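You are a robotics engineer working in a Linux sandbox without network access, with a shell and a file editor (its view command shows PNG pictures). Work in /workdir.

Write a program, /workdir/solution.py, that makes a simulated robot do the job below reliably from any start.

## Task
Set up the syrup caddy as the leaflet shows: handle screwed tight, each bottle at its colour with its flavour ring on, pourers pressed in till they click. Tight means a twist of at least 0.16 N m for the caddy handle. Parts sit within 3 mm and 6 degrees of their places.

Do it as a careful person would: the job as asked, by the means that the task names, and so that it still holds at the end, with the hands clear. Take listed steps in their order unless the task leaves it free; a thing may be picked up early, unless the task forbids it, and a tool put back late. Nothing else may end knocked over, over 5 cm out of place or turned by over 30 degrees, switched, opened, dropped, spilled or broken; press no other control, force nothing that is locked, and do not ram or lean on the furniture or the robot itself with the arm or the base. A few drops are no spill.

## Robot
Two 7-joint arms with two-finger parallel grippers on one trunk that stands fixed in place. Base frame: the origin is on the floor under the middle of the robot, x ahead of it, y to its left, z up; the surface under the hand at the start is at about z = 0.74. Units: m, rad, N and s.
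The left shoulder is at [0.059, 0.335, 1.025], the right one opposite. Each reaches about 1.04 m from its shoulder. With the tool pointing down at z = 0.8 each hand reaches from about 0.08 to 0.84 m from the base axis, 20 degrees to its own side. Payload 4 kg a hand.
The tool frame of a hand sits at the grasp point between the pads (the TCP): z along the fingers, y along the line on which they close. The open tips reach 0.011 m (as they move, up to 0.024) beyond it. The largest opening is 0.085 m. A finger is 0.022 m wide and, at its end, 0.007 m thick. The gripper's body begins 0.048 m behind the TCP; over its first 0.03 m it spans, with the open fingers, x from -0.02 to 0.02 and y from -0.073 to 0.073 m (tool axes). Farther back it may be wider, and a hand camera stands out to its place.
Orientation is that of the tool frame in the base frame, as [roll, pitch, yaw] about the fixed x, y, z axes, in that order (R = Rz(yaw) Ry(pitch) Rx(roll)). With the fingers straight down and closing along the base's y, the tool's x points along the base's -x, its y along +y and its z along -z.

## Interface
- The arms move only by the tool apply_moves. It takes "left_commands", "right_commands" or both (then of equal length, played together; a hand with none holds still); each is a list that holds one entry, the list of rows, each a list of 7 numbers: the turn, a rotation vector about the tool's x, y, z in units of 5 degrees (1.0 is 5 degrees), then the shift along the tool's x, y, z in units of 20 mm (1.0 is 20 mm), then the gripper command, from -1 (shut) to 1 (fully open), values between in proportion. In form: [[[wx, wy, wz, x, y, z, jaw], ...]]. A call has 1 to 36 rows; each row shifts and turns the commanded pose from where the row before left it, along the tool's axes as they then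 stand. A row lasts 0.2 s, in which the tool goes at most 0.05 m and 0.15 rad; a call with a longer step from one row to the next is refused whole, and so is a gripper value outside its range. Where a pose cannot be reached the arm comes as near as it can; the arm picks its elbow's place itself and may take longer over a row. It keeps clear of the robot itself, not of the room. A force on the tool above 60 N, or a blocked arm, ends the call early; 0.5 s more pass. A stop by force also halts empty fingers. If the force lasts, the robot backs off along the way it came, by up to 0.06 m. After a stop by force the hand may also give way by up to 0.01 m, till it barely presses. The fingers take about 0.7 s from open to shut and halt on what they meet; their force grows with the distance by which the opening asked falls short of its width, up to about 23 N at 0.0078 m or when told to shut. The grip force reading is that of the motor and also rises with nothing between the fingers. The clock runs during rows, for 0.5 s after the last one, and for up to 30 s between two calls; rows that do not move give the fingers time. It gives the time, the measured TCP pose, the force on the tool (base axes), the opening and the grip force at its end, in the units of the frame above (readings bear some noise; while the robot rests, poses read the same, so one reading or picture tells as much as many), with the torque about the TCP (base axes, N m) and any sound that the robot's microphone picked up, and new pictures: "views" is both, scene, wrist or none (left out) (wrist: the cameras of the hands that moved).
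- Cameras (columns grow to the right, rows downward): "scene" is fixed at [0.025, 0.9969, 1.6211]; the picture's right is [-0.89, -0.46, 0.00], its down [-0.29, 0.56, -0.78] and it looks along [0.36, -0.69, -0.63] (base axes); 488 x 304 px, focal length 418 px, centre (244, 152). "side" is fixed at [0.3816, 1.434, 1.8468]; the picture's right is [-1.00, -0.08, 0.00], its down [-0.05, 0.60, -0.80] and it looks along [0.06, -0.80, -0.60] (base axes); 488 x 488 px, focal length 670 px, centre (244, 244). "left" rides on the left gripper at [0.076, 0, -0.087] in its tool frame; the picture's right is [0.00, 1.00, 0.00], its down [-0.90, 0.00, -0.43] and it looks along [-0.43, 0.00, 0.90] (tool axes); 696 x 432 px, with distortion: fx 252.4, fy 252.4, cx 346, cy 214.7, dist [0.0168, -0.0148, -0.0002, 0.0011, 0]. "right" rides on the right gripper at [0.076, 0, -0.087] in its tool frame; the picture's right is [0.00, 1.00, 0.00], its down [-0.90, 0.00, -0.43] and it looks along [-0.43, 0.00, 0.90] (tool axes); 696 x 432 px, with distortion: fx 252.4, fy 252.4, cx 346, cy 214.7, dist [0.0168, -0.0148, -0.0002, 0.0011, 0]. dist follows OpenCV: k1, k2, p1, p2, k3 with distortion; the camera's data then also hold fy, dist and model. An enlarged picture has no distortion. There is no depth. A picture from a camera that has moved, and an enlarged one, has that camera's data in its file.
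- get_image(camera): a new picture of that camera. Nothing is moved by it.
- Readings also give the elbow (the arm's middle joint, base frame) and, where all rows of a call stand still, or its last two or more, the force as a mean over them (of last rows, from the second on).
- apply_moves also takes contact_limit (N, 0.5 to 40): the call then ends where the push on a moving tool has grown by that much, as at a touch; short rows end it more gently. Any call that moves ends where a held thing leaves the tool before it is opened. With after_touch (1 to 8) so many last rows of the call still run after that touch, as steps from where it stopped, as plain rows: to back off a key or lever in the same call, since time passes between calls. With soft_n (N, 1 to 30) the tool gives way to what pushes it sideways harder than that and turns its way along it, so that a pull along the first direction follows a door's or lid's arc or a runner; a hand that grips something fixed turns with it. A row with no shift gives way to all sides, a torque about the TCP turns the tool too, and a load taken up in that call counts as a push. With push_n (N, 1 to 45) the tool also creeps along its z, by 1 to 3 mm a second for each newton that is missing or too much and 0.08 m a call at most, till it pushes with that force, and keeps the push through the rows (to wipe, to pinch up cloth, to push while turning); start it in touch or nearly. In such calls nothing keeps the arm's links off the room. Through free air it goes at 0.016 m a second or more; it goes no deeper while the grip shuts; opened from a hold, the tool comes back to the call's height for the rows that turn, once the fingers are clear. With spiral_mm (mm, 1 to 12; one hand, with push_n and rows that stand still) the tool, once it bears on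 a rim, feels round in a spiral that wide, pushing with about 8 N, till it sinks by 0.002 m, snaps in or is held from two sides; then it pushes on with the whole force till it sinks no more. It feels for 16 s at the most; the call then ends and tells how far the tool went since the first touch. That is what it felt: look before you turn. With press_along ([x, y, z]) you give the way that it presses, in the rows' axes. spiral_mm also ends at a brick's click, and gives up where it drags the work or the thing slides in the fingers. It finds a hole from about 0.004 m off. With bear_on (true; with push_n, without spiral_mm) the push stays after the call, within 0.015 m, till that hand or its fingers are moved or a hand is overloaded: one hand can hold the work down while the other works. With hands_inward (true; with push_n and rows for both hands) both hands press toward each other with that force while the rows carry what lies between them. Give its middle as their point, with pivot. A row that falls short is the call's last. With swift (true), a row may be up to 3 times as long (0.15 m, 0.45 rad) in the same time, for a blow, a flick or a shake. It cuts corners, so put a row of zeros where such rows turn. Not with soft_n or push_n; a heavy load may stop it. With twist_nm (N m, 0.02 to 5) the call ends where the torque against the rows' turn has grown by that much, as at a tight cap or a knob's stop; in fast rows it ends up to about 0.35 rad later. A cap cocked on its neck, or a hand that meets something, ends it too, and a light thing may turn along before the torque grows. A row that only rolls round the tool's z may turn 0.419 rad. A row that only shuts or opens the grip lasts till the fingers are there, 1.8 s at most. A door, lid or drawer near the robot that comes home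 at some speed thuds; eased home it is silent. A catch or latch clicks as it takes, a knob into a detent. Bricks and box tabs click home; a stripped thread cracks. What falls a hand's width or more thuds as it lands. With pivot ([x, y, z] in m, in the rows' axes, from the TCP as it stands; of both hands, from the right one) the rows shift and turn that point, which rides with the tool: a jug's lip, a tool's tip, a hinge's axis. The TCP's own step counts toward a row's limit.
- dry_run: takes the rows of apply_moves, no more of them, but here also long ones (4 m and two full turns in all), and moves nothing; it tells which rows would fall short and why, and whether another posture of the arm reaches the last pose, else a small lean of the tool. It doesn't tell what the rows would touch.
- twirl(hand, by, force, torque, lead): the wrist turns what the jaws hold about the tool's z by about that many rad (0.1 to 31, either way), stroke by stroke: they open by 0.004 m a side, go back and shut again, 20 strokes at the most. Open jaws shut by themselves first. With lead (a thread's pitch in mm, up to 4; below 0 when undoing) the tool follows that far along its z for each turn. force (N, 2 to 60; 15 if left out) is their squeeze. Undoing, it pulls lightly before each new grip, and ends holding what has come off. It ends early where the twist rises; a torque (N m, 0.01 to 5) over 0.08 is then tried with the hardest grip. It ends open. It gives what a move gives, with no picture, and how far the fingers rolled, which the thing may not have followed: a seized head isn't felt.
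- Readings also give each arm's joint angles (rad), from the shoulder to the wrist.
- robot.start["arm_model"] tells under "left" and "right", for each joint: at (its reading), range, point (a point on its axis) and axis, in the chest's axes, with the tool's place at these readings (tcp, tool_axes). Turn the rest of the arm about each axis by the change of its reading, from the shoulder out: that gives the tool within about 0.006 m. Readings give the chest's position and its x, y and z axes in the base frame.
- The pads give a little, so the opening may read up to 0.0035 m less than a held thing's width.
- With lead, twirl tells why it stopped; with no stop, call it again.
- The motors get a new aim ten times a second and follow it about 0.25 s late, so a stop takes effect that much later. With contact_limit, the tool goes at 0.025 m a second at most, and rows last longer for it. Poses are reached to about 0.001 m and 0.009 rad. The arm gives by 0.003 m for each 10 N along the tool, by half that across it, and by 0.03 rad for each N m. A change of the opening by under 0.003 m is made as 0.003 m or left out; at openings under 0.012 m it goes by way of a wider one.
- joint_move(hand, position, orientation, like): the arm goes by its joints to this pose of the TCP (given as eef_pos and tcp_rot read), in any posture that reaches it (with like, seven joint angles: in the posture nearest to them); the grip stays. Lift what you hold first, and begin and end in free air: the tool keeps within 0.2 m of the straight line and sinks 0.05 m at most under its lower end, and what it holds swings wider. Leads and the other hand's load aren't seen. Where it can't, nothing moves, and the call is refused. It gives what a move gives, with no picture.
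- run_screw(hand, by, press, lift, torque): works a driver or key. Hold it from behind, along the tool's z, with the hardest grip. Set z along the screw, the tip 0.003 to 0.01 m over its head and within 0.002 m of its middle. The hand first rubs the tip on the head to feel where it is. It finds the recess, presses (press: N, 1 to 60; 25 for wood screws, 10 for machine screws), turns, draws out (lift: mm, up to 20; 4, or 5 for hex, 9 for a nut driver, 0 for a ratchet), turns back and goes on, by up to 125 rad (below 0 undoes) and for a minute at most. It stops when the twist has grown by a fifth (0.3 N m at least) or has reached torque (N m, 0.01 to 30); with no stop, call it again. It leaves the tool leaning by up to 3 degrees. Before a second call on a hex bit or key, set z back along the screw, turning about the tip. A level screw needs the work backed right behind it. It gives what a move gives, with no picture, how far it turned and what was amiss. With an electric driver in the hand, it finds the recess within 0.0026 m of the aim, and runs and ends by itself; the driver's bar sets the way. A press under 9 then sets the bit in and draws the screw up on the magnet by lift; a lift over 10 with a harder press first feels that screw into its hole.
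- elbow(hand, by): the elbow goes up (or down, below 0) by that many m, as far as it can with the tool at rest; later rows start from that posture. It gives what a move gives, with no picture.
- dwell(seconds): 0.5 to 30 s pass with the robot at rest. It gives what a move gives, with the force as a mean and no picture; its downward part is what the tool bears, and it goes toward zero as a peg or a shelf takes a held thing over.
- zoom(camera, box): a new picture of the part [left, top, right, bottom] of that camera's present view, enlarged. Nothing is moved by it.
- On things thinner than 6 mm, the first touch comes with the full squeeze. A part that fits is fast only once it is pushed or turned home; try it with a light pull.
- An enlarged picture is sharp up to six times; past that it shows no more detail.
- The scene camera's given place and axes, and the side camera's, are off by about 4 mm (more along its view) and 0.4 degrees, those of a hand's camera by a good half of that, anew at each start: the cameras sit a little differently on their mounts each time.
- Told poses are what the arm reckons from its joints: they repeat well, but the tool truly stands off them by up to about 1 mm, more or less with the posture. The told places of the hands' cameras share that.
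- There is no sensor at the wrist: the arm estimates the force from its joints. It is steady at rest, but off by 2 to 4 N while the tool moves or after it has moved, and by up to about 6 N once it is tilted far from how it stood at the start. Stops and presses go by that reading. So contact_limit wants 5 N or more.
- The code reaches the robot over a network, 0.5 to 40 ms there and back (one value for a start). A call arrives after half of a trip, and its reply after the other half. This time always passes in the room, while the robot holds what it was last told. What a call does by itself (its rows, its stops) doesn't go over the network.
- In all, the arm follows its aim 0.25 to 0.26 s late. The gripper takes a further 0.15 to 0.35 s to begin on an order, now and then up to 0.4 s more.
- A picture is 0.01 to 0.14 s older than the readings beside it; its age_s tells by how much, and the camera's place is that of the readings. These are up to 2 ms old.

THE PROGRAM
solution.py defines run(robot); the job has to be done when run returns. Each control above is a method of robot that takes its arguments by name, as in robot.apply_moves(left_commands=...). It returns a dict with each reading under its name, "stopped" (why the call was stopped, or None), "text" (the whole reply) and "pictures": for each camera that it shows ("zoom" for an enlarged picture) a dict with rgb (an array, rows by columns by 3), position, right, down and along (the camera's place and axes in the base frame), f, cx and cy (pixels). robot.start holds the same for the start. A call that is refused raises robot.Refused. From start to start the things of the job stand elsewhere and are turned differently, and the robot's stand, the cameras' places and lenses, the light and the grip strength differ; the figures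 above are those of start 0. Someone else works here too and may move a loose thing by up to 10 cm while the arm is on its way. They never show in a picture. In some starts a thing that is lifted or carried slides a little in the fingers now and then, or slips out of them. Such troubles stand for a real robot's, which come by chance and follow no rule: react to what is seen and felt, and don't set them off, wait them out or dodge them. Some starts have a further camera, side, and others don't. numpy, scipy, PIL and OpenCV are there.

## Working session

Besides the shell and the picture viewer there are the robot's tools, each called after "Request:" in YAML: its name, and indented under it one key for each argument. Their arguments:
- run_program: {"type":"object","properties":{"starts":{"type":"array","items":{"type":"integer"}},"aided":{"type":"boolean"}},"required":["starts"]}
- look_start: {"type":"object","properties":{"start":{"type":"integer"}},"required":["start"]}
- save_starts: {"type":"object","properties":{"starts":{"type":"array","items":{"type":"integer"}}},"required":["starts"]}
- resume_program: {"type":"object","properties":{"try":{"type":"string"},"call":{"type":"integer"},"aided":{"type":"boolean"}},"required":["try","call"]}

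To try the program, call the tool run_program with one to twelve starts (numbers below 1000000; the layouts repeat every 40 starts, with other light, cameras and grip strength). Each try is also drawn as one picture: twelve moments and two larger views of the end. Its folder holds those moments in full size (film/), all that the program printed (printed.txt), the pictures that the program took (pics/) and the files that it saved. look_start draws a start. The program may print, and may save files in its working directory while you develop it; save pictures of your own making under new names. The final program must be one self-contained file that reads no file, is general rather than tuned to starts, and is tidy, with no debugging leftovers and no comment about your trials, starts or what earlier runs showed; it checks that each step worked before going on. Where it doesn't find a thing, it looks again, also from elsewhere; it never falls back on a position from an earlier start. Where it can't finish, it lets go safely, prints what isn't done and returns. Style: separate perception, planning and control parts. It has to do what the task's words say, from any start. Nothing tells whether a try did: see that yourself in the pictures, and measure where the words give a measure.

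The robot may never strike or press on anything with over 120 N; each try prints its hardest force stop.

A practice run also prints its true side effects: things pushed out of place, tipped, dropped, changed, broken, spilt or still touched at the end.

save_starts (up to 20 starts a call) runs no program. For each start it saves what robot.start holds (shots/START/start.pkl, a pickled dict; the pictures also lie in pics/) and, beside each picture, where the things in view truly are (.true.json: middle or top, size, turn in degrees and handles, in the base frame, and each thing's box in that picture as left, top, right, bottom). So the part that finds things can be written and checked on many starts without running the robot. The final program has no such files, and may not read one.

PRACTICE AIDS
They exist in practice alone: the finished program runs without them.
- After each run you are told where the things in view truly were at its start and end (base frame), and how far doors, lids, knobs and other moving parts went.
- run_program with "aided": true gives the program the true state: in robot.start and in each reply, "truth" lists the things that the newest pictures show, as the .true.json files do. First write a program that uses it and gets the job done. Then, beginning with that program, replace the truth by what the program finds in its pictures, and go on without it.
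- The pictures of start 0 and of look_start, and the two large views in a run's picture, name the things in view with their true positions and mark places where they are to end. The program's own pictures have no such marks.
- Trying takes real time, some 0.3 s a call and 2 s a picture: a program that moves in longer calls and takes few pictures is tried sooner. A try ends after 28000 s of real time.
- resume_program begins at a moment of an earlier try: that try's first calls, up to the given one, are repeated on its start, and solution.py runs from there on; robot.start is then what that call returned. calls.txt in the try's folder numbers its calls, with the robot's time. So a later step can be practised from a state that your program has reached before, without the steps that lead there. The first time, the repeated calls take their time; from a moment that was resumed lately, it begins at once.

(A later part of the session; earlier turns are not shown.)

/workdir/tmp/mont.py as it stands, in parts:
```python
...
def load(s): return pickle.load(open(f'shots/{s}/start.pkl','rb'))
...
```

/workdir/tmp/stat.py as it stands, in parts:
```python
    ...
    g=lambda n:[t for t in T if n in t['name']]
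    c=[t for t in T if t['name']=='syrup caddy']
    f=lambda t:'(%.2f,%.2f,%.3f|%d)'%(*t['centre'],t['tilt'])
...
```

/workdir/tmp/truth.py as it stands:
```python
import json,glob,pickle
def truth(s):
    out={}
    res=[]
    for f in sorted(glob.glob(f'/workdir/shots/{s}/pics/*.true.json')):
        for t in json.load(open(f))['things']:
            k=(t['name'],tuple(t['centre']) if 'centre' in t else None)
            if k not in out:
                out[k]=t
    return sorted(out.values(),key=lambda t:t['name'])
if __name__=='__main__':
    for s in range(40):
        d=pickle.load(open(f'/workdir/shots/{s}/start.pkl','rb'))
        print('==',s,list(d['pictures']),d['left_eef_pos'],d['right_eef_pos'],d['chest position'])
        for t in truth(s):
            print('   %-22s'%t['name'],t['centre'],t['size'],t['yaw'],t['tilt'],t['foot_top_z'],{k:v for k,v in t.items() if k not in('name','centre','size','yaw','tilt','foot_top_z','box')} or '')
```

```bash
cd /workdir/runs/006_start17; sed "s/'truth': .*//" printed.txt | grep -v "^right_\|chest\|force\|torque" | cut -c1-600; cat > /workdir/tmp/rect.py <<'E'
import pickle,cv2,numpy as np
def proj(p,X):
    v=(X-p['position']); z=v@p['along']
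    return np.stack([p['cx']+p['f']*(v@p['right'])/z,p['cy']+p['f']*(v@p['down'])/z],-1)
def rect(p,O,a,b,ra,rb,s=3000,grid=0.01):
    A,B=np.meshgrid(np.arange(ra[0],ra[1],1/s),np.arange(rb[1],rb[0],-1/s))
    uv=proj(p,O+A[...,None]*a+B[...,None]*b).astype(np.float32)
    im=cv2.remap(p['rgb'],uv[...,0],uv[...,1],cv2.INTER_CUBIC)[:,:,::-1].copy()
    ov=im.copy()
    for g in np.arange(-30,31):
        x=int(round((g*grid-ra[0])*s)); y=int(round((rb[1]-g*grid)*s))
        c=(0,0,255) if g%5==0 else (255,200,0)
        cv2.line(ov,(x,0),(x,9999),c,1); cv2.line(ov,(0,y),(9999,y),c,1)
    return cv2.addWeighted(im,0.7,ov,0.3,0)
E
python3 -c "
import sys; sys.path.insert(0,'/workdir/tmp')
from rect import *
log=pickle.load(open('log.pkl','rb'))
ims=[]
for n in ['side','side2','back','f10','f3','f0','f-4','f-10','f-10']:
    p=pickle.load(open(n+'.pkl','rb'))
    p['rgb']=(255*(p['rgb']/255.)**0.6).astype(np.uint8)
    im=rect(p,log[n][0][0],np.array([1,0,0.]),np.array([0,0,1.]),(-0.115,0.115),(-0.035,0.175)); cv2.putText(im,n+' %.4f'%log[n][1],(10,30),0,1,(255,0,0),2); ims.append(im)
cv2.imwrite('/workdir/tmp/a.png',np.vstack([np.hstack(ims[i:i+3]) for i in (0,3,6)]))
"
```

```text
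STOP stopped in row 11 (right hand): the arm was blocked (upper arm on something outside); the commanded pose is now the measured one
 t=3.6 [0.45, -0.1664, 1.1094] [2.873, 0.642, -2.384] F [-0.4, -0.9, 0.7] T [0.12, -0.28, 0.19] w 0.0853 0.0 stopped in row 11 (right hand): the arm was blocked (upper arm on something outside); the commanded pose is now the measured one []
time: 7.1
left_eef_pos: [0.4801, 0.1691, 1.0005]
left_tcp_rot: [3.14, 0.002, -1.573]
left_grip_width: 0.0853
left_joint angles: [0.147, 0.398, -0.316, 1.531, 0.129, 1.234, 1.089]
left_elbow: [0.2198, 0.3119, 1.4129]
left joints allow a turn about the tool's z of: [2.793, -5.236]
the right upper arm leant on something, up to 14 N
hardest press of base, trunk or arm so far: 45 N
stops so far: 1
1 t=7.9 [0.4802, 0.1694, 1.0001] [-3.142, 0.002, -1.574] F [0.5, 0.5, -0.4] T [-0.27, 0.14, -0.1] w 0.0853 0.0 None []
0.3 t=9.3 [0.4803, 0.1697, 0.9999] [-3.142, 0.0, -1.574] F [0.5, 0.4, -0.4] T [-0.27, 0.15, -0.11] w 0.0552 0.1 None []
0 t=10.5 [0.4798, 0.1694, 1.0] [-3.142, 0.0, -1.574] F [0.6, 1.2, -0.3] T [-0.29, 0.05, -0.06] w 0.0424 0.0 None []
-0.4 t=11.7 [0.48, 0.1697, 0.9999] [3.14, 0.0, -1.574] F [0.6, 1.3, -0.2] T [-0.29, 0.05, -0.06] w 0.0252 0.1 None []
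-1 t=13.1 [0.4804, 0.1691, 0.9997] [3.14, 0.0, -1.574] F [0.1, 1.4, 0.1] T [-0.25, -0.06, -0.06] w 0.0 24.7 None []
time: 19.9
left_eef_pos: [0.4796, 0.1707, 0.9998]
left_tcp_rot: [3.14, -0.002, 1.574]
left_grip_width: 0.0428
left_joint angles: [0.59, 0.377, 0.326, 1.557, -0.124, 1.229, -1.817]
left_elbow: [0.1929, 0.248, 1.4152]
left joints allow a turn about the tool's z of: [5.934, -2.094]
the right upper arm leant on something, up to 11 N
hardest press of base, trunk or arm so far: 45 N
stops so far: 1
{'stopped': None, 'text': 'every row is in reach', 'every row is in reach': '', 
{'stopped': None, 'text': 'every row is in reach', 'every row is in reach': '', 
{'stopped': None, 'text': 'left hand would fall short: row 2, 3 (row 2: joint 6, 7 at its end (1 is at the shoulder); short by 0.001 m and 0.942 rad; another posture of the arm reaches the last pose)', 'left hand would fall short': 'row 2, 3 (row 2: joint 6, 7 at its end (1 is at the shoulder); short by 0.001 m and 0.942 rad; another posture of the arm reaches the last pose)', 
```

View /workdir/tmp/a.png

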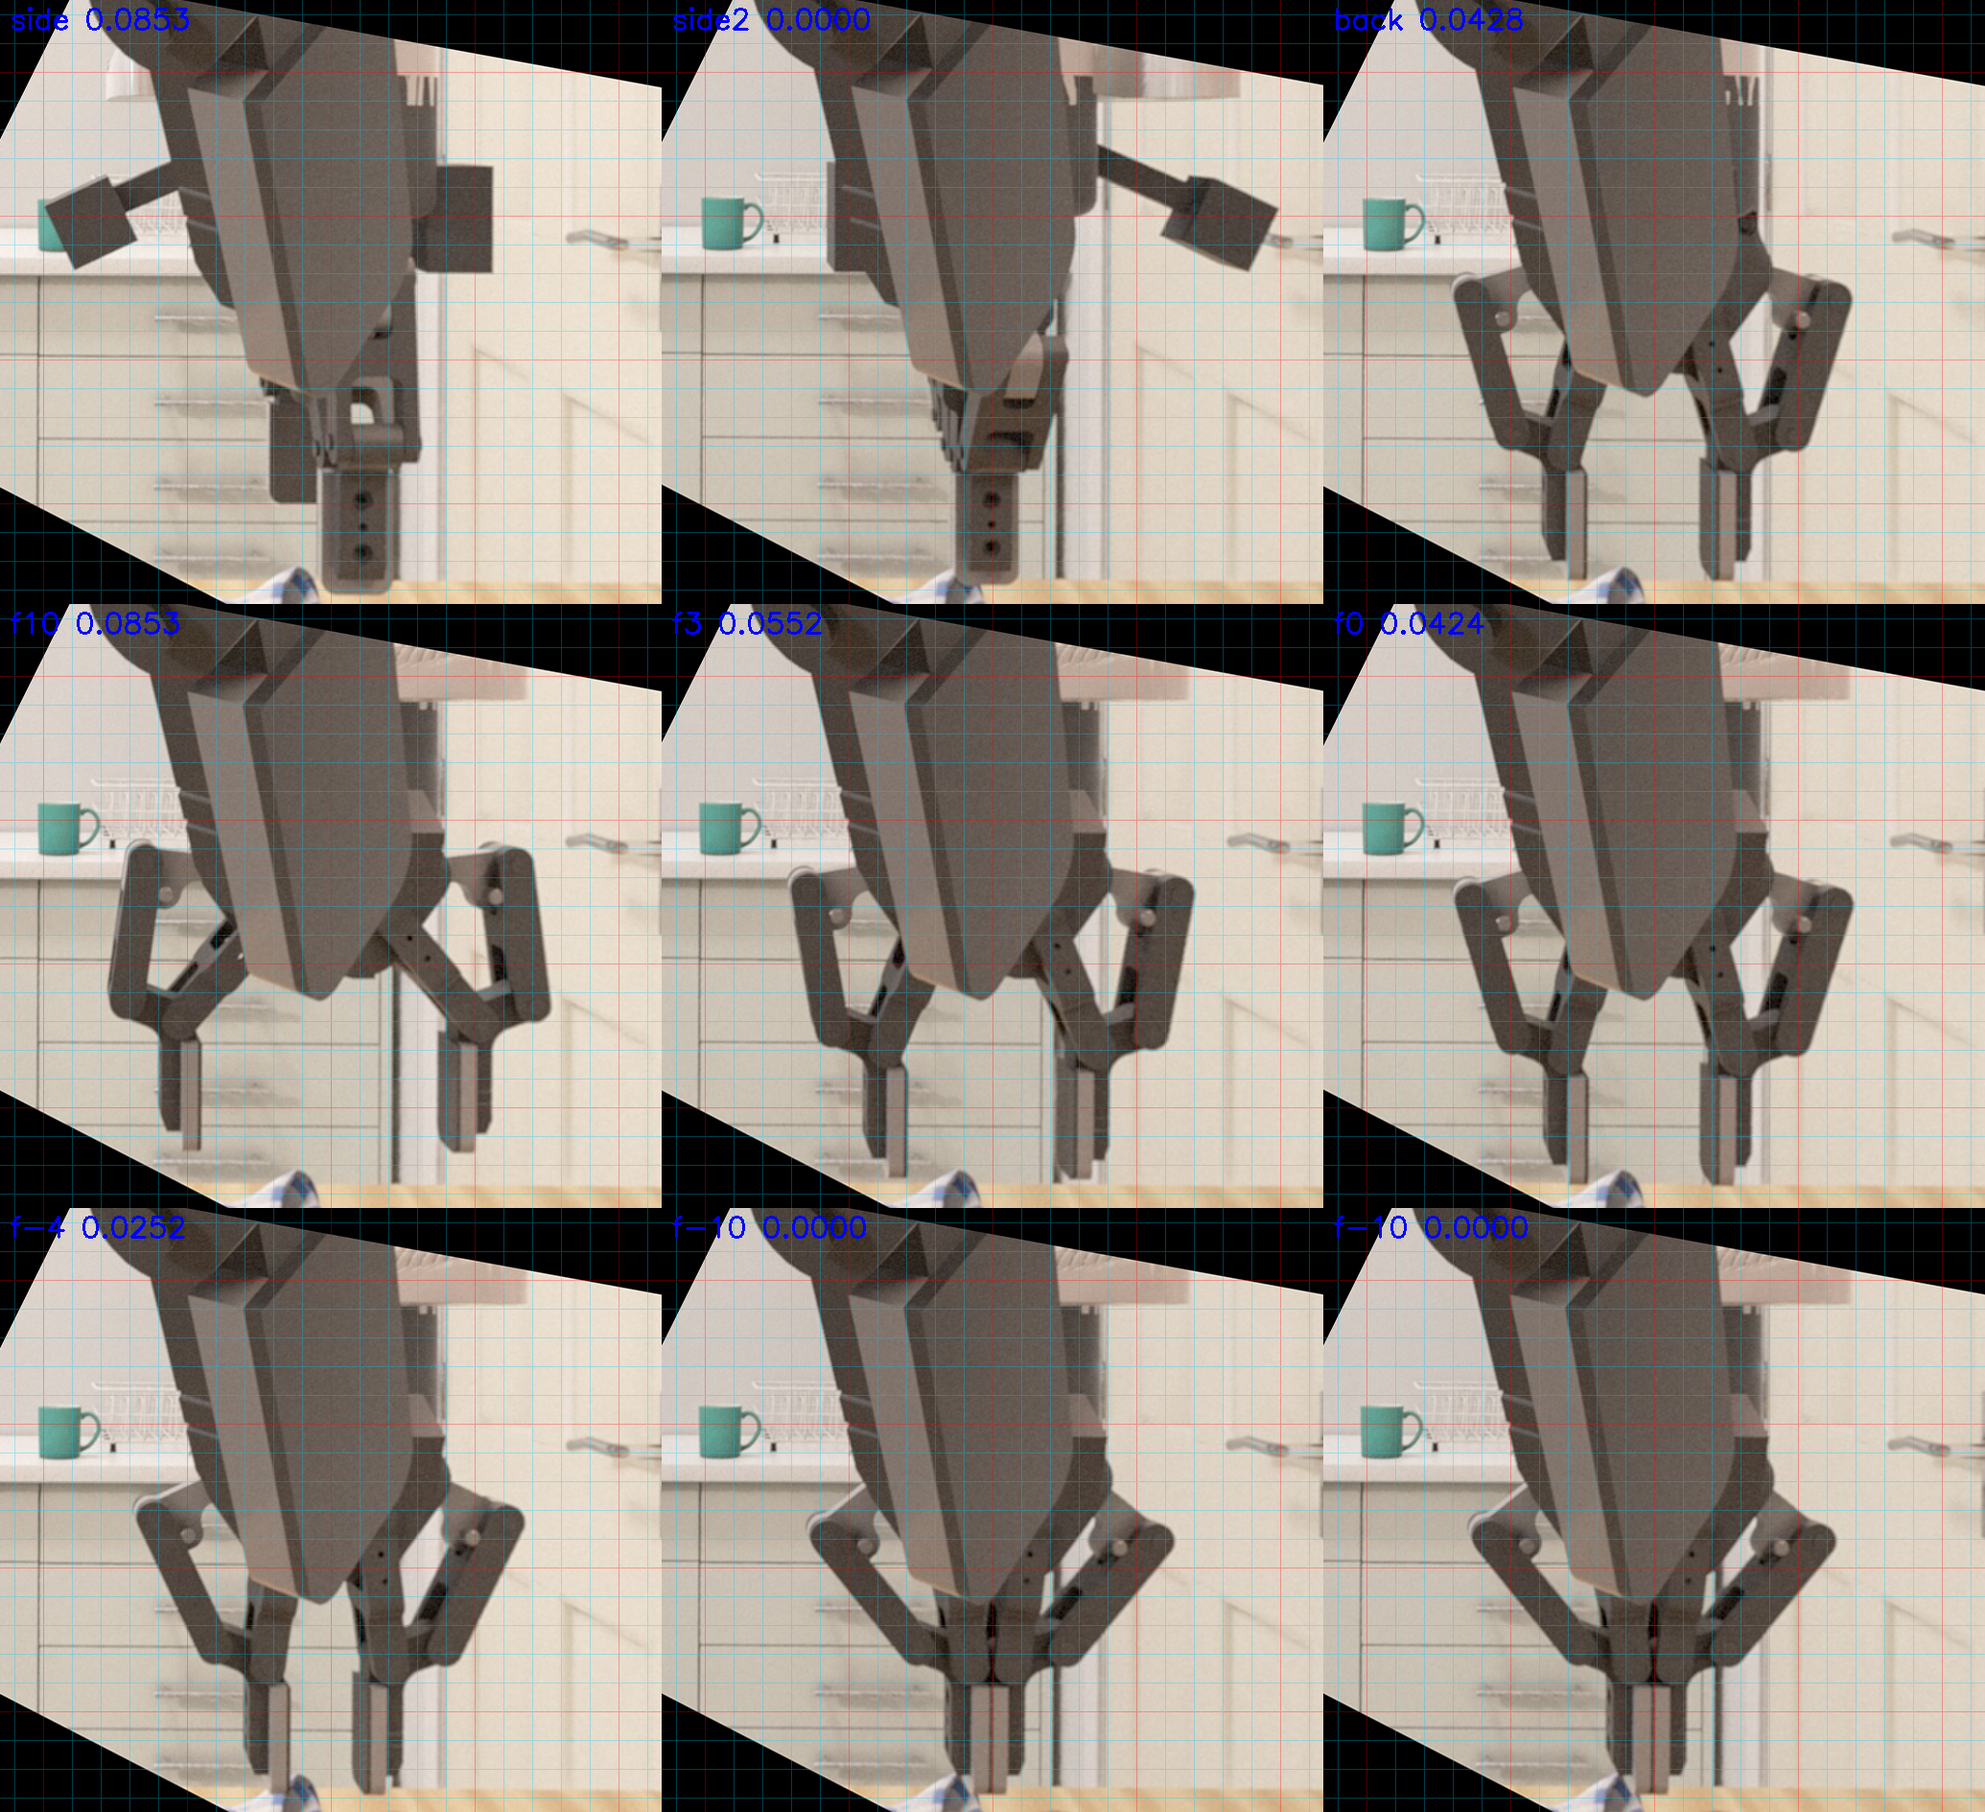

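View /workdir/runs/006_start17/film.png

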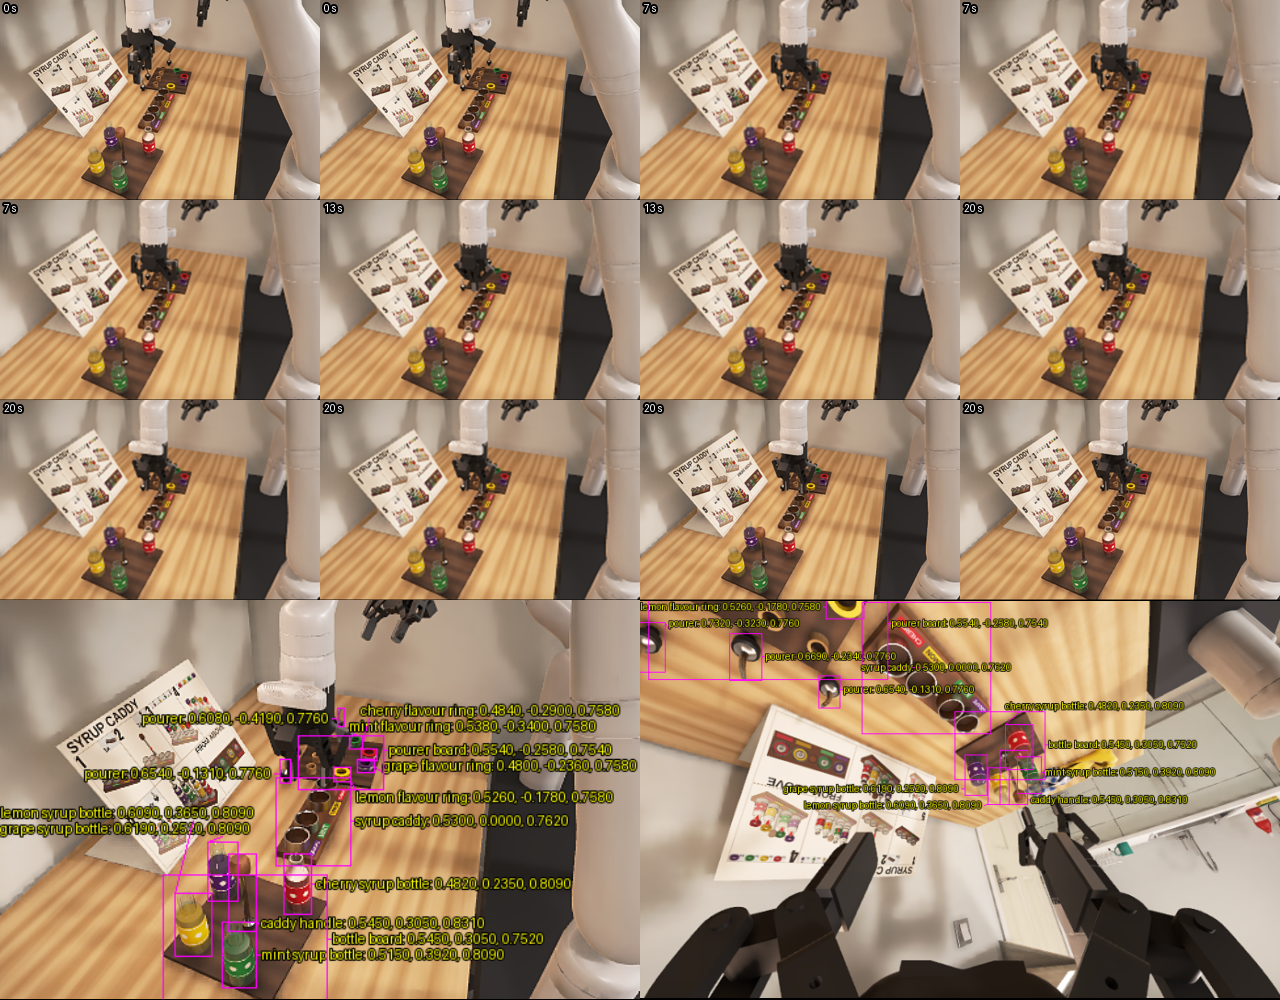

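```bash
cd /workdir/runs/006_start17; grep "right_elbow\|right_joint\|right_eef" printed.txt | cut -c1-200 | head -3; cd /workdir; python3 -c "
import pickle,cv2,numpy as np
ims=[]
for s in [6,7,13,17,22,26,28,33]:
    d=pickle.load(open(f'shots/{s}/start.pkl','rb'))
    im=d['pictures']['side']['rgb'][:,:,::-1].copy(); cv2.putText(im,str(s),(10,30),0,1,(255,0,0),2); ims.append(im)
cv2.imwrite('tmp/a.png',np.vstack([np.hstack(ims[:4]),np.hstack(ims[4:])]))
"
```

```text
right_eef_pos: [0.4499, -0.1662, 1.1094]
right_joint angles: [-0.965, 0.977, -2.075, 1.82, 0.792, 1.136, 2.887]
right_elbow: [0.245, -0.623, 1.264]
```

View /workdir/tmp/a.png

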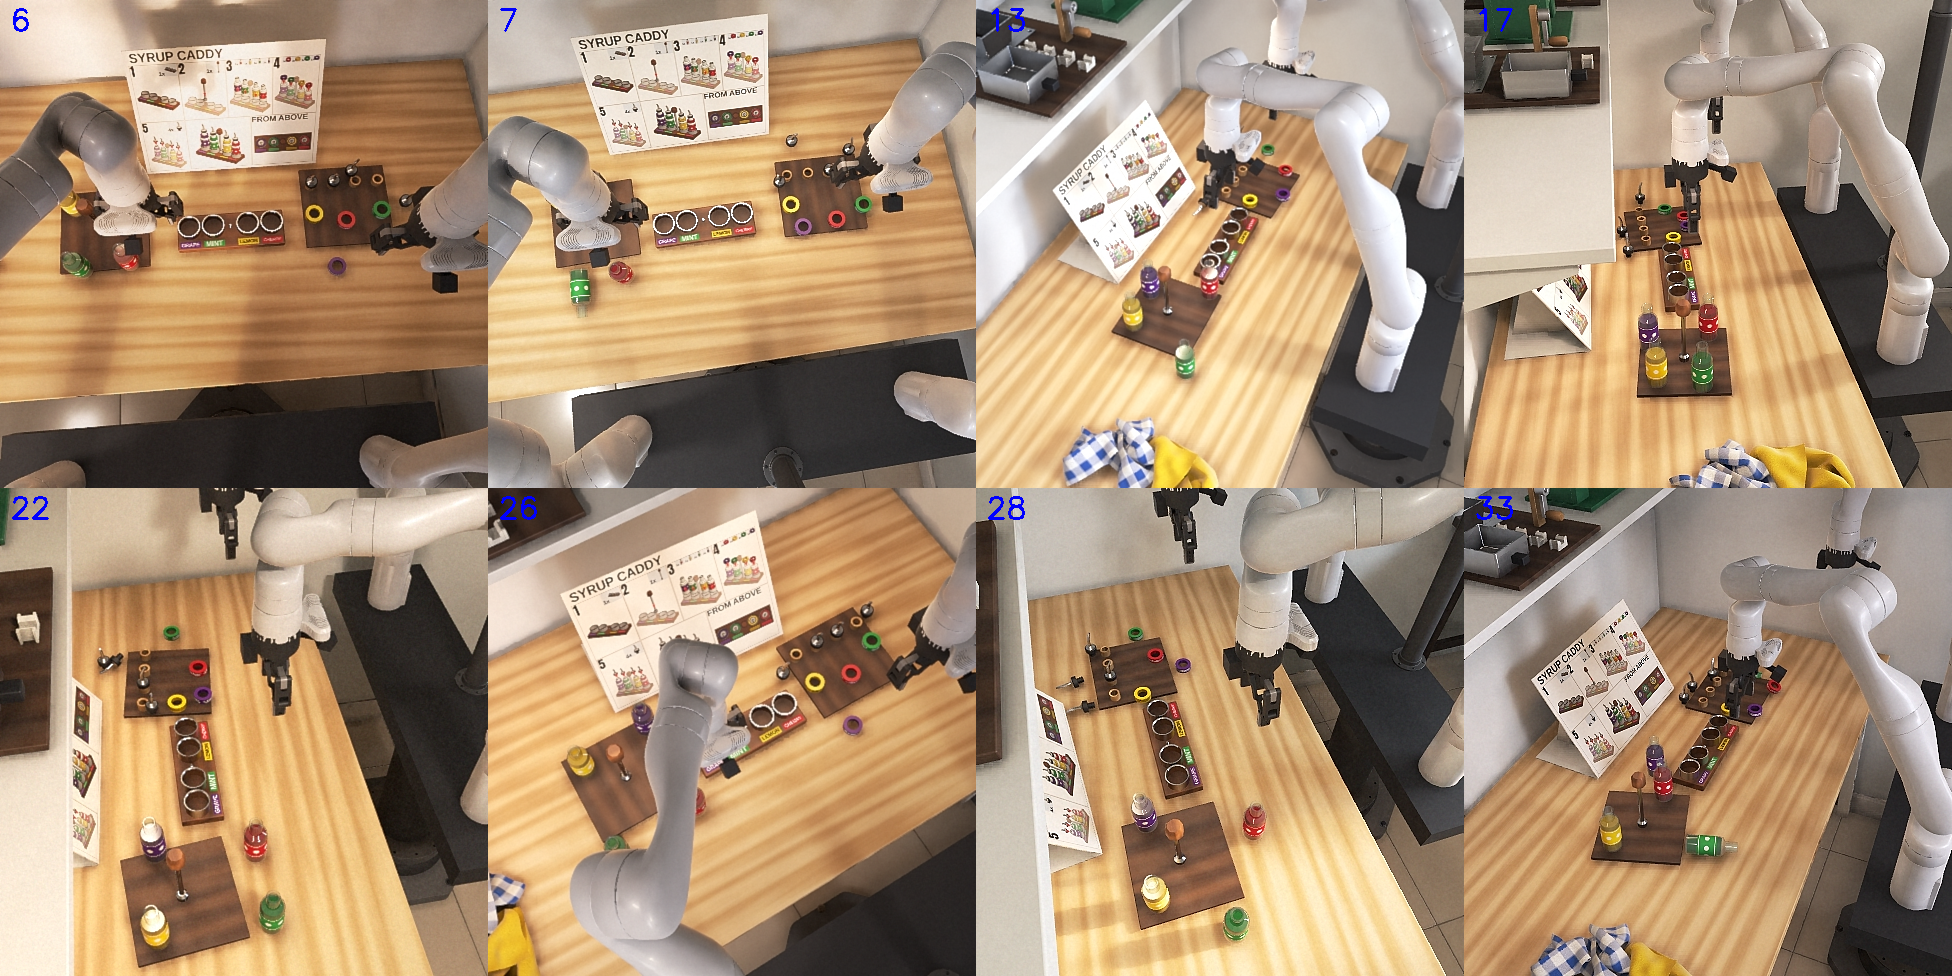

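```bash
cd /workdir/tmp; cat > room.py <<'E'
from rect import *
from truth import truth
ims=[]
for s,c in [(6,'side'),(7,'side'),(13,'side'),(6,'scene'),(0,'scene'),(2,'scene')]:
    d=pickle.load(open(f'../shots/{s}/start.pkl','rb'))
    C=[t for t in truth(s) if t['name']=='syrup caddy'][0]['centre']
    im=rect(d['pictures'][c],np.array([C[0],C[1],0.74]),np.array([0,-1,0.]),np.array([1,0,0.]),(-1.1,0.85),(-0.5,0.6),s=500,grid=0.1)
    cv2.putText(im,str(s)+c,(10,30),0,1,(255,0,0),2); ims.append(im)
cv2.imwrite('a.png',np.vstack([np.hstack(ims[i:i+2]) for i in (0,2,4)]))
E
python3 room.py
python3 - <<'E'
import pickle,numpy as np
import sys
sys.path.insert(0,'/workdir/tmp')
from truth import truth
# shelf front top edge: pixels picked in side pictures
obs=[(17,(1612-1464,10)),(17,(1613-1464,250)),(22,(69,20)),(22,(69,400)),(13,(1185-976,2)),(13,(2,157)),(28,(1004-976,10)),(28,(1031-976,400)),(33,(1668-1464,2)),(33,(2,150))]
A=[];b=[]
for s,(u,v) in obs:
    p=pickle.load(open(f'/workdir/shots/{s}/start.pkl','rb'))['pictures']['side']
    C=[t for t in truth(s) if t['name']=='syrup caddy'][0]['centre']
    d=p['along']+p['right']*(u-p['cx'])/p['f']+p['down']*(v-p['cy'])/p['f']; o=p['position']-[C[0],C[1],0]
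    n=np.array([d[2],-d[0]]); n/=np.linalg.norm(n); A.append(n); b.append(n@o[[0,2]])
x=np.linalg.lstsq(np.array(A),np.array(b),rcond=None)[0]; print(x,np.array(A)@x-b)
for s,(u,v) in [(17,(1613-1464,250))]:
    p=pickle.load(open(f'/workdir/shots/{s}/start.pkl','rb'))['pictures']['side']
    C=[t for t in truth(s) if t['name']=='syrup caddy'][0]['centre']
    d=p['along']+p['right']*(u-p['cx'])/p['f']+p['down']*(v-p['cy'])/p['f']; o=p['position']-[C[0],C[1],0]
    print(o+d*(x[1]-o[2])/d[2])
E
```

```text
[0.12560084 1.41764256] [-0.00774839  0.00407716 -0.00141093 -0.00044883 -0.01489207  0.03610548
  0.00536763  0.00061288 -0.0175396  -0.0049991 ]
[0.12968406 0.84983211 1.41764256]
```

View /workdir/tmp/a.png

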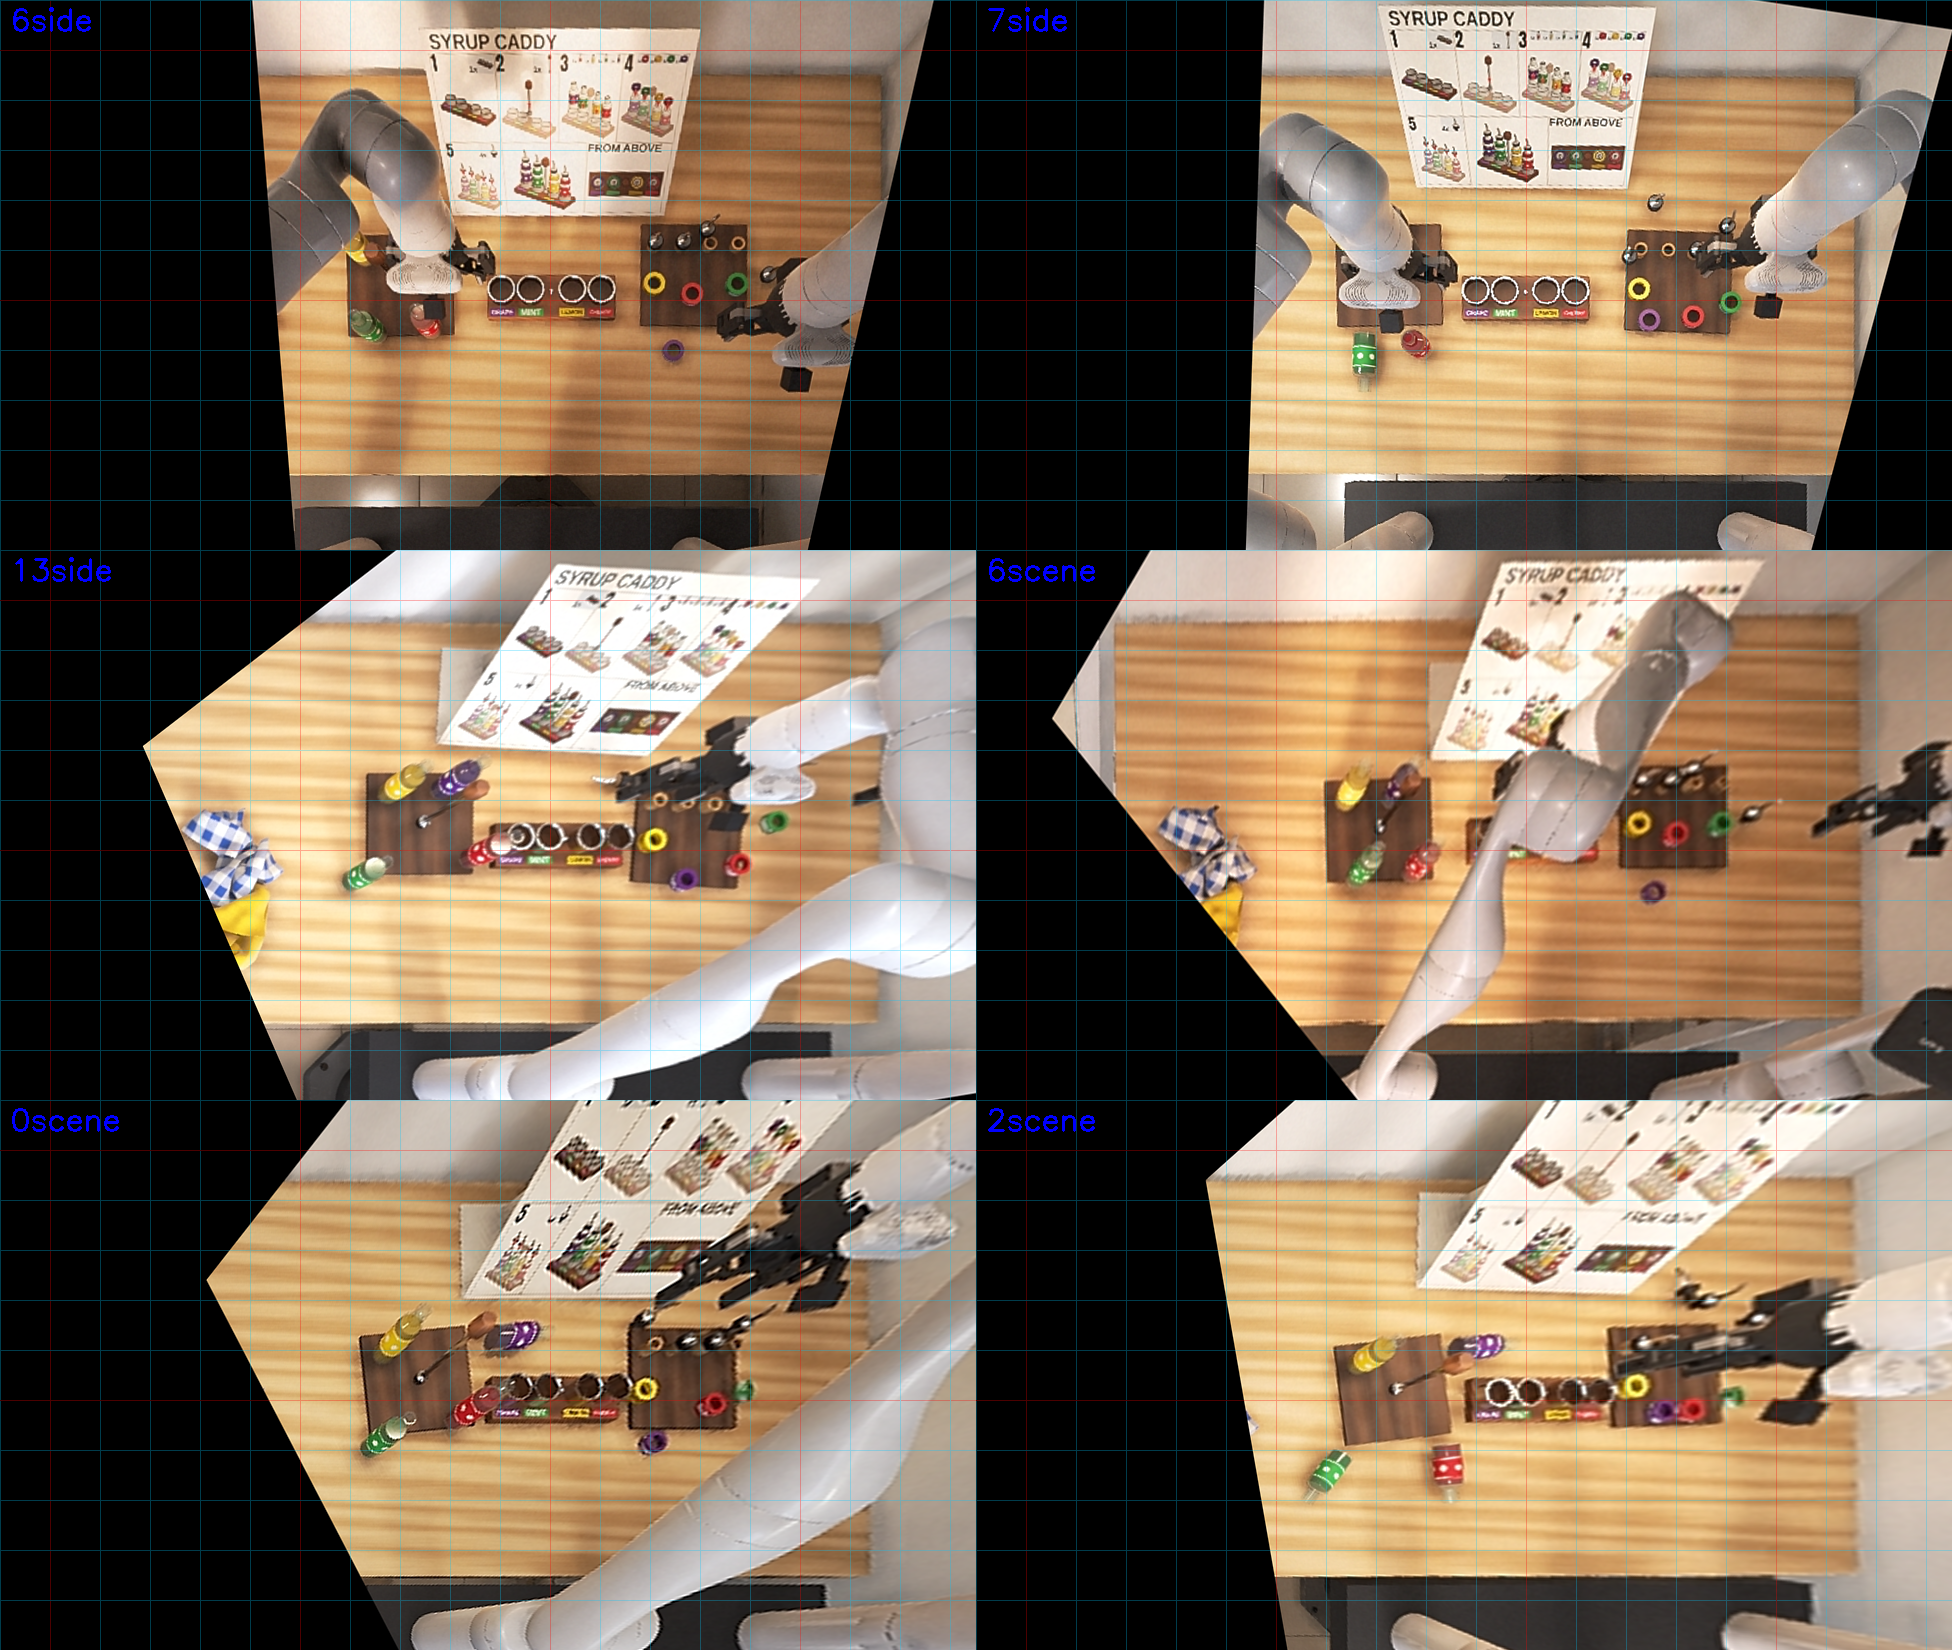

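```bash
cd /workdir/tmp; cat > meas.py <<'E'
from rect import *
from scipy.optimize import least_squares
import scipy.ndimage as ndi
def load(n,run='005_start17'): return pickle.load(open(f'/workdir/runs/{run}/{n}.pkl','rb'))
def circ(p,c,r,z,a0=-180,a1=180,n=40):
    v=p['position']-np.array([c[0],c[1],z]); az=np.arctan2(v[1],v[0])
    t=az+np.radians(np.linspace(a0,a1,n))
    P=np.stack([c[0]+r*np.cos(t),c[1]+r*np.sin(t),z+0*t],1); T=np.stack([-np.sin(t),np.cos(t),0*t],1)
    return P,T
def sil(p,c,r,z0,z1,n=12):
    v=p['position'][:2]-c[:2]; az=np.arctan2(v[1],v[0]); d=np.arccos(r/np.linalg.norm(v)); P=[]
    for s in(-1,1):
        P+=[[c[0]+r*np.cos(az+s*d),c[1]+r*np.sin(az+s*d),z] for z in np.linspace(z0,z1,n)]
    P=np.array(P); return P,np.tile([0,0,1.],(len(P),1))
def line(a,b,n=12):
    a=np.array(a,float);b=np.array(b,float)
    return a+np.linspace(.1,.9,n)[:,None]*(b-a),np.tile((b-a)/np.linalg.norm(b-a),(n,1))
def fit(pics,model,x0,free,Ws=(8,5,3,2,2),name='a'):
    x=dict(x0)
    def pts(p,x):
        e=model(p,x); return np.vstack([a for a,b in e]),np.vstack([b for a,b in e])
    for W in Ws:
        M=[]
        for p in pics:
            P,T=pts(p,x); u=proj(p,P); t=proj(p,P+1e-4*T)-u; t/=np.linalg.norm(t,axis=1)[:,None]; n=t[:,::-1]*[1,-1]
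            im=cv2.GaussianBlur(p['rgb'].astype(np.float32),(0,0),0.8)
            o=np.arange(-W-1,W+1.01,.25); S=(u[:,None]+o[None,:,None]*n[:,None]-0.5).astype(np.float32)
            pr=cv2.remap(im,S[...,0],S[...,1],cv2.INTER_CUBIC); g=np.linalg.norm(pr[:,8:]-pr[:,:-8],axis=2); oo=o[4:-4]
            k=(g*np.exp(-(oo/W)**2/2)).argmax(1); w=g[np.arange(len(k)),k]>12
            M.append((u+oo[k][:,None]*n,n,w))
        def res(v):
            y=dict(x); y.update(zip(free,v))
            return np.concatenate([((proj(p,pts(p,y)[0])-m)*n).sum(1)*w for p,(m,n,w) in zip(pics,M)]+[(v-np.array([x0[k] for k in free]))*30])
        r=least_squares(res,[x[k] for k in free],loss='cauchy',f_scale=0.7,x_scale=1e-3); x.update(zip(free,r.x))
    print({k:round(float(v),5) for k,v in x.items()})
    ims=[]
    for p in pics:
        im=p['rgb'][:,:,::-1].copy()
        for q in proj(p,pts(p,x)[0]): cv2.circle(im,(int((q[0]-.5)*16),int((q[1]-.5)*16)),14,(255,255,0),-1,cv2.LINE_AA,4)
        ims.append(im[::-1,::-1])
    return x,ims
def sheet(ims,n=3):
    while len(ims)%n: ims.append(ims[0]*0)
    cv2.imwrite('/workdir/tmp/a.png',np.vstack([np.hstack(ims[i:i+n]) for i in range(0,len(ims),n)]))
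if __name__=='__main__':
    ims=[]
    b=load('b1'); ims.append(rect(b,np.array([0.482,0.235,0.751]),np.array([0,-1,0.]),np.array([0,0,1.]),(-.04,.04),(-.02,.13),s=6000))
    b=load('h1'); ims.append(rect(b,np.array([0.545,0.305,0.79]),np.array([.35,-.937,0.]),np.array([0,0,1.]),(-.04,.04),(-.02,.13),s=6000))
    b=load('h2'); ims.append(rect(b,np.array([0.545,0.305,0.751]),np.array([.35,-.937,0.]),np.array([0,0,1.]),(-.04,.04),(-.02,.13),s=6000))
    b=load('c1'); ims.append(rect(b,np.array([0.542,0.,0.74]),np.array([0,-1,0.]),np.array([0,0,1.]),(-.04,.04),(-.02,.13),s=6000))
    sheet(ims,4)
E
python3 meas.py
```

```text
(no output)
```

View /workdir/tmp/a.png

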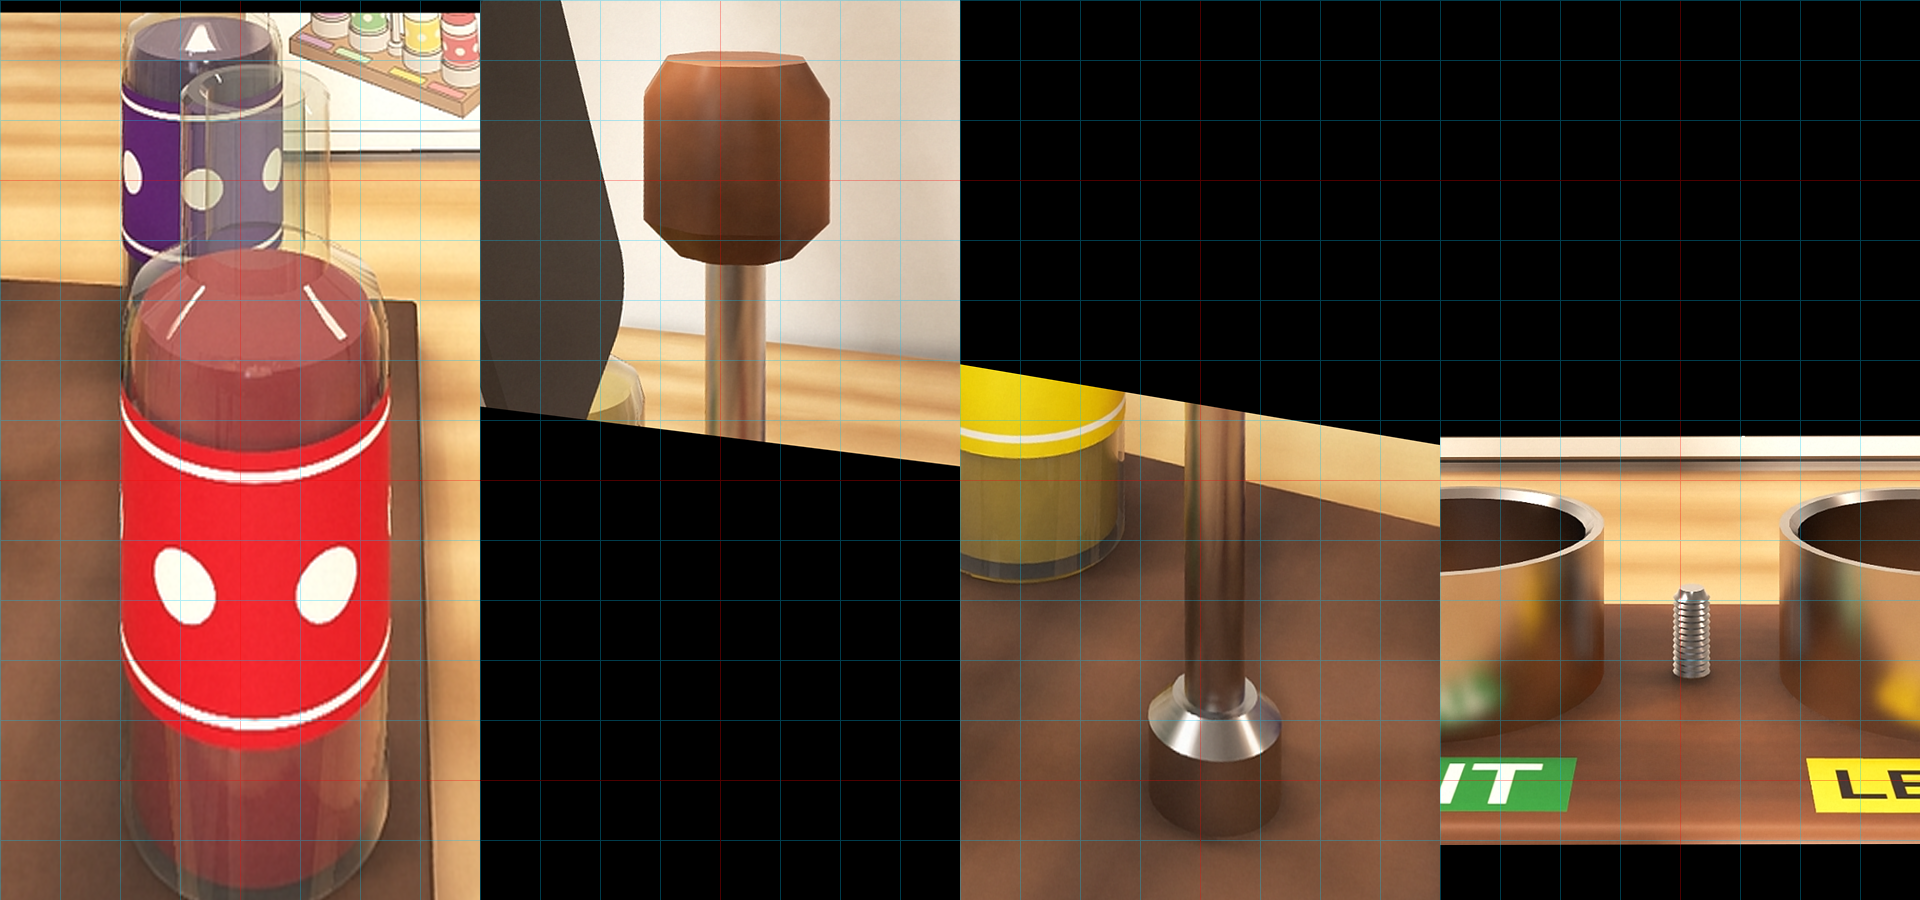

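```bash
cd /workdir/tmp; cat > meas2.py <<'E'
from meas import *
out=[]
def bottle(p,x):
    c=np.array([x['x'],x['y']]); z=x['z']; R=x['R']
    return [circ(p,c,R,z+x[k],-70,70,25) for k in('l0','l1','s0','s1','s2','s3')]+[sil(p,c,R,z+.025,z+.06),sil(p,c,x['rn'],z+.097,z+.112),circ(p,c,x['rn'],z+x['H']-.0005,100,260,20),circ(p,c,x['rb'],z,-70,70,20)]
x,ims=fit([load('b1'),load('b2'),load('b3')],bottle,dict(x=0.482,y=0.2325,z=0.751,R=0.0222,l0=0.022,l1=0.064,s0=.0245,s1=.026,s2=.060,s3=.0615,rn=0.012,H=0.116,rb=0.0215),['x','y','R','l0','l1','s0','s1','s2','s3','rn','H'],Ws=(4,3,2,2)); out+=ims
def mouth(p,x):
    c=np.array([x['x'],x['y']]); return [circ(p,c,x['a'],0.867),circ(p,c,x['b'],0.867),circ(p,c,x['c'],0.867),circ(p,c,x['d'],0.867)]
b=load('b4'); print(b['f'],b['position'])
s=(b['position'][2]-0.867)/b['f']; print('mouth radii',[r*s for r in(53,59,82,89)])
def ring(p,x):
    c=np.array([x['x'],x['y']]); e=[circ(p,c,x['R'],x['z']+x['h']),circ(p,c,x['r'],x['z']+x['h'])]
    if p['along'][2]>-.9: e+=[circ(p,c,x['R'],x['z'],-70,70),circ(p,c,x['r'],x['z'],150,210,10)]
    return e
x,ims=fit([load('r2')],ring,dict(x=0.538,y=-0.339,z=0.751,h=0.015,R=0.0203,r=0.013),['x','y','R','r'],Ws=(20,10,5,3,2)); out+=ims
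x,ims=fit([load('r1')],ring,x,['x','y','h','z'],Ws=(20,10,5,3,2)); out+=ims
def caddy(p,x):
    e=[]
    for s in(-1,1):
      for k in('y1','y2'):
        c=np.array([x['x'],x['y']+s*x[k]]); e+=[circ(p,c,x['R'],x['zt']),circ(p,c,x['r'],x['zt']-x['ch'])]
        a,b=x['x']-x['la'],x['x']-x['lb']; l,r=c[1]-x['lw'],c[1]+x['lw']; z=x['zb']
        e+=[line([a,l,z],[a,r,z]),line([b,l,z],[b,r,z]),line([a,l,z],[b,l,z],5),line([a,r,z],[b,r,z],5)]
    e.append(circ(p,np.array([x['x']+x['sx'],x['y']]),x['sr'],x['sz'],n=12))
    return e
x0=dict(x=0.541,y=-.002,y1=0.04,y2=0.095,R=0.0258,r=0.023,zt=0.784,ch=0.002,la=0.032,lb=0.048,lw=0.025,zb=0.758,sx=0,sr=0.0018,sz=0.772)
x,ims=fit([load('c3')],caddy,x0,['x','y','y1','y2','R','la','lb','lw'],Ws=(10,6,4,3))
x,ims=fit([load('c3'),load('c4'),load('c1'),load('c2')],caddy,x,list(x0),Ws=(8,6,4,3,2)); out+=ims
sheet(out)
E
python3 meas2.py
```

```text
{'x': 0.48192, 'y': 0.23272, 'z': 0.751, 'R': 0.02229, 'l0': 0.0254, 'l1': 0.06512, 's0': 0.02541, 's1': 0.02541, 's2': 0.05419, 's3': 0.05604, 'rn': 0.0124, 'H': 0.11563, 'rb': 0.0215}
1597.1 [0.4838 0.2337 1.0873]
mouth radii [np.float64(0.007310688122221525), np.float64(0.008138313192661699), np.float64(0.011310875962682359), np.float64(0.01227643854486256)]
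{'x': 0.5359, 'y': -0.3383, 'z': 0.751, 'h': 0.015, 'R': 0.02047, 'r': 0.01292}
{'x': 0.53224, 'y': -0.33747, 'z': 0.75487, 'h': 0.01145, 'R': 0.02047, 'r': 0.01292}
{'x': 0.53727, 'y': -0.00162, 'y1': 0.0399, 'y2': 0.09592, 'R': 0.02563, 'r': 0.023, 'zt': 0.784, 'ch': 0.002, 'la': 0.02977, 'lb': 0.04478, 'lw': 0.02372, 'zb': 0.758, 'sx': 0.0, 'sr': 0.0018, 'sz': 0.772}
{'x': 0.53728, 'y': -0.00166, 'y1': 0.03997, 'y2': 0.09594, 'R': 0.0256, 'r': 0.02278, 'zt': 0.78381, 'ch': 0.00158, 'la': 0.02979, 'lb': 0.04489, 'lw': 0.02369, 'zb': 0.75845, 'sx': 0.00145, 'sr': 0.00202, 'sz': 0.77144}
```

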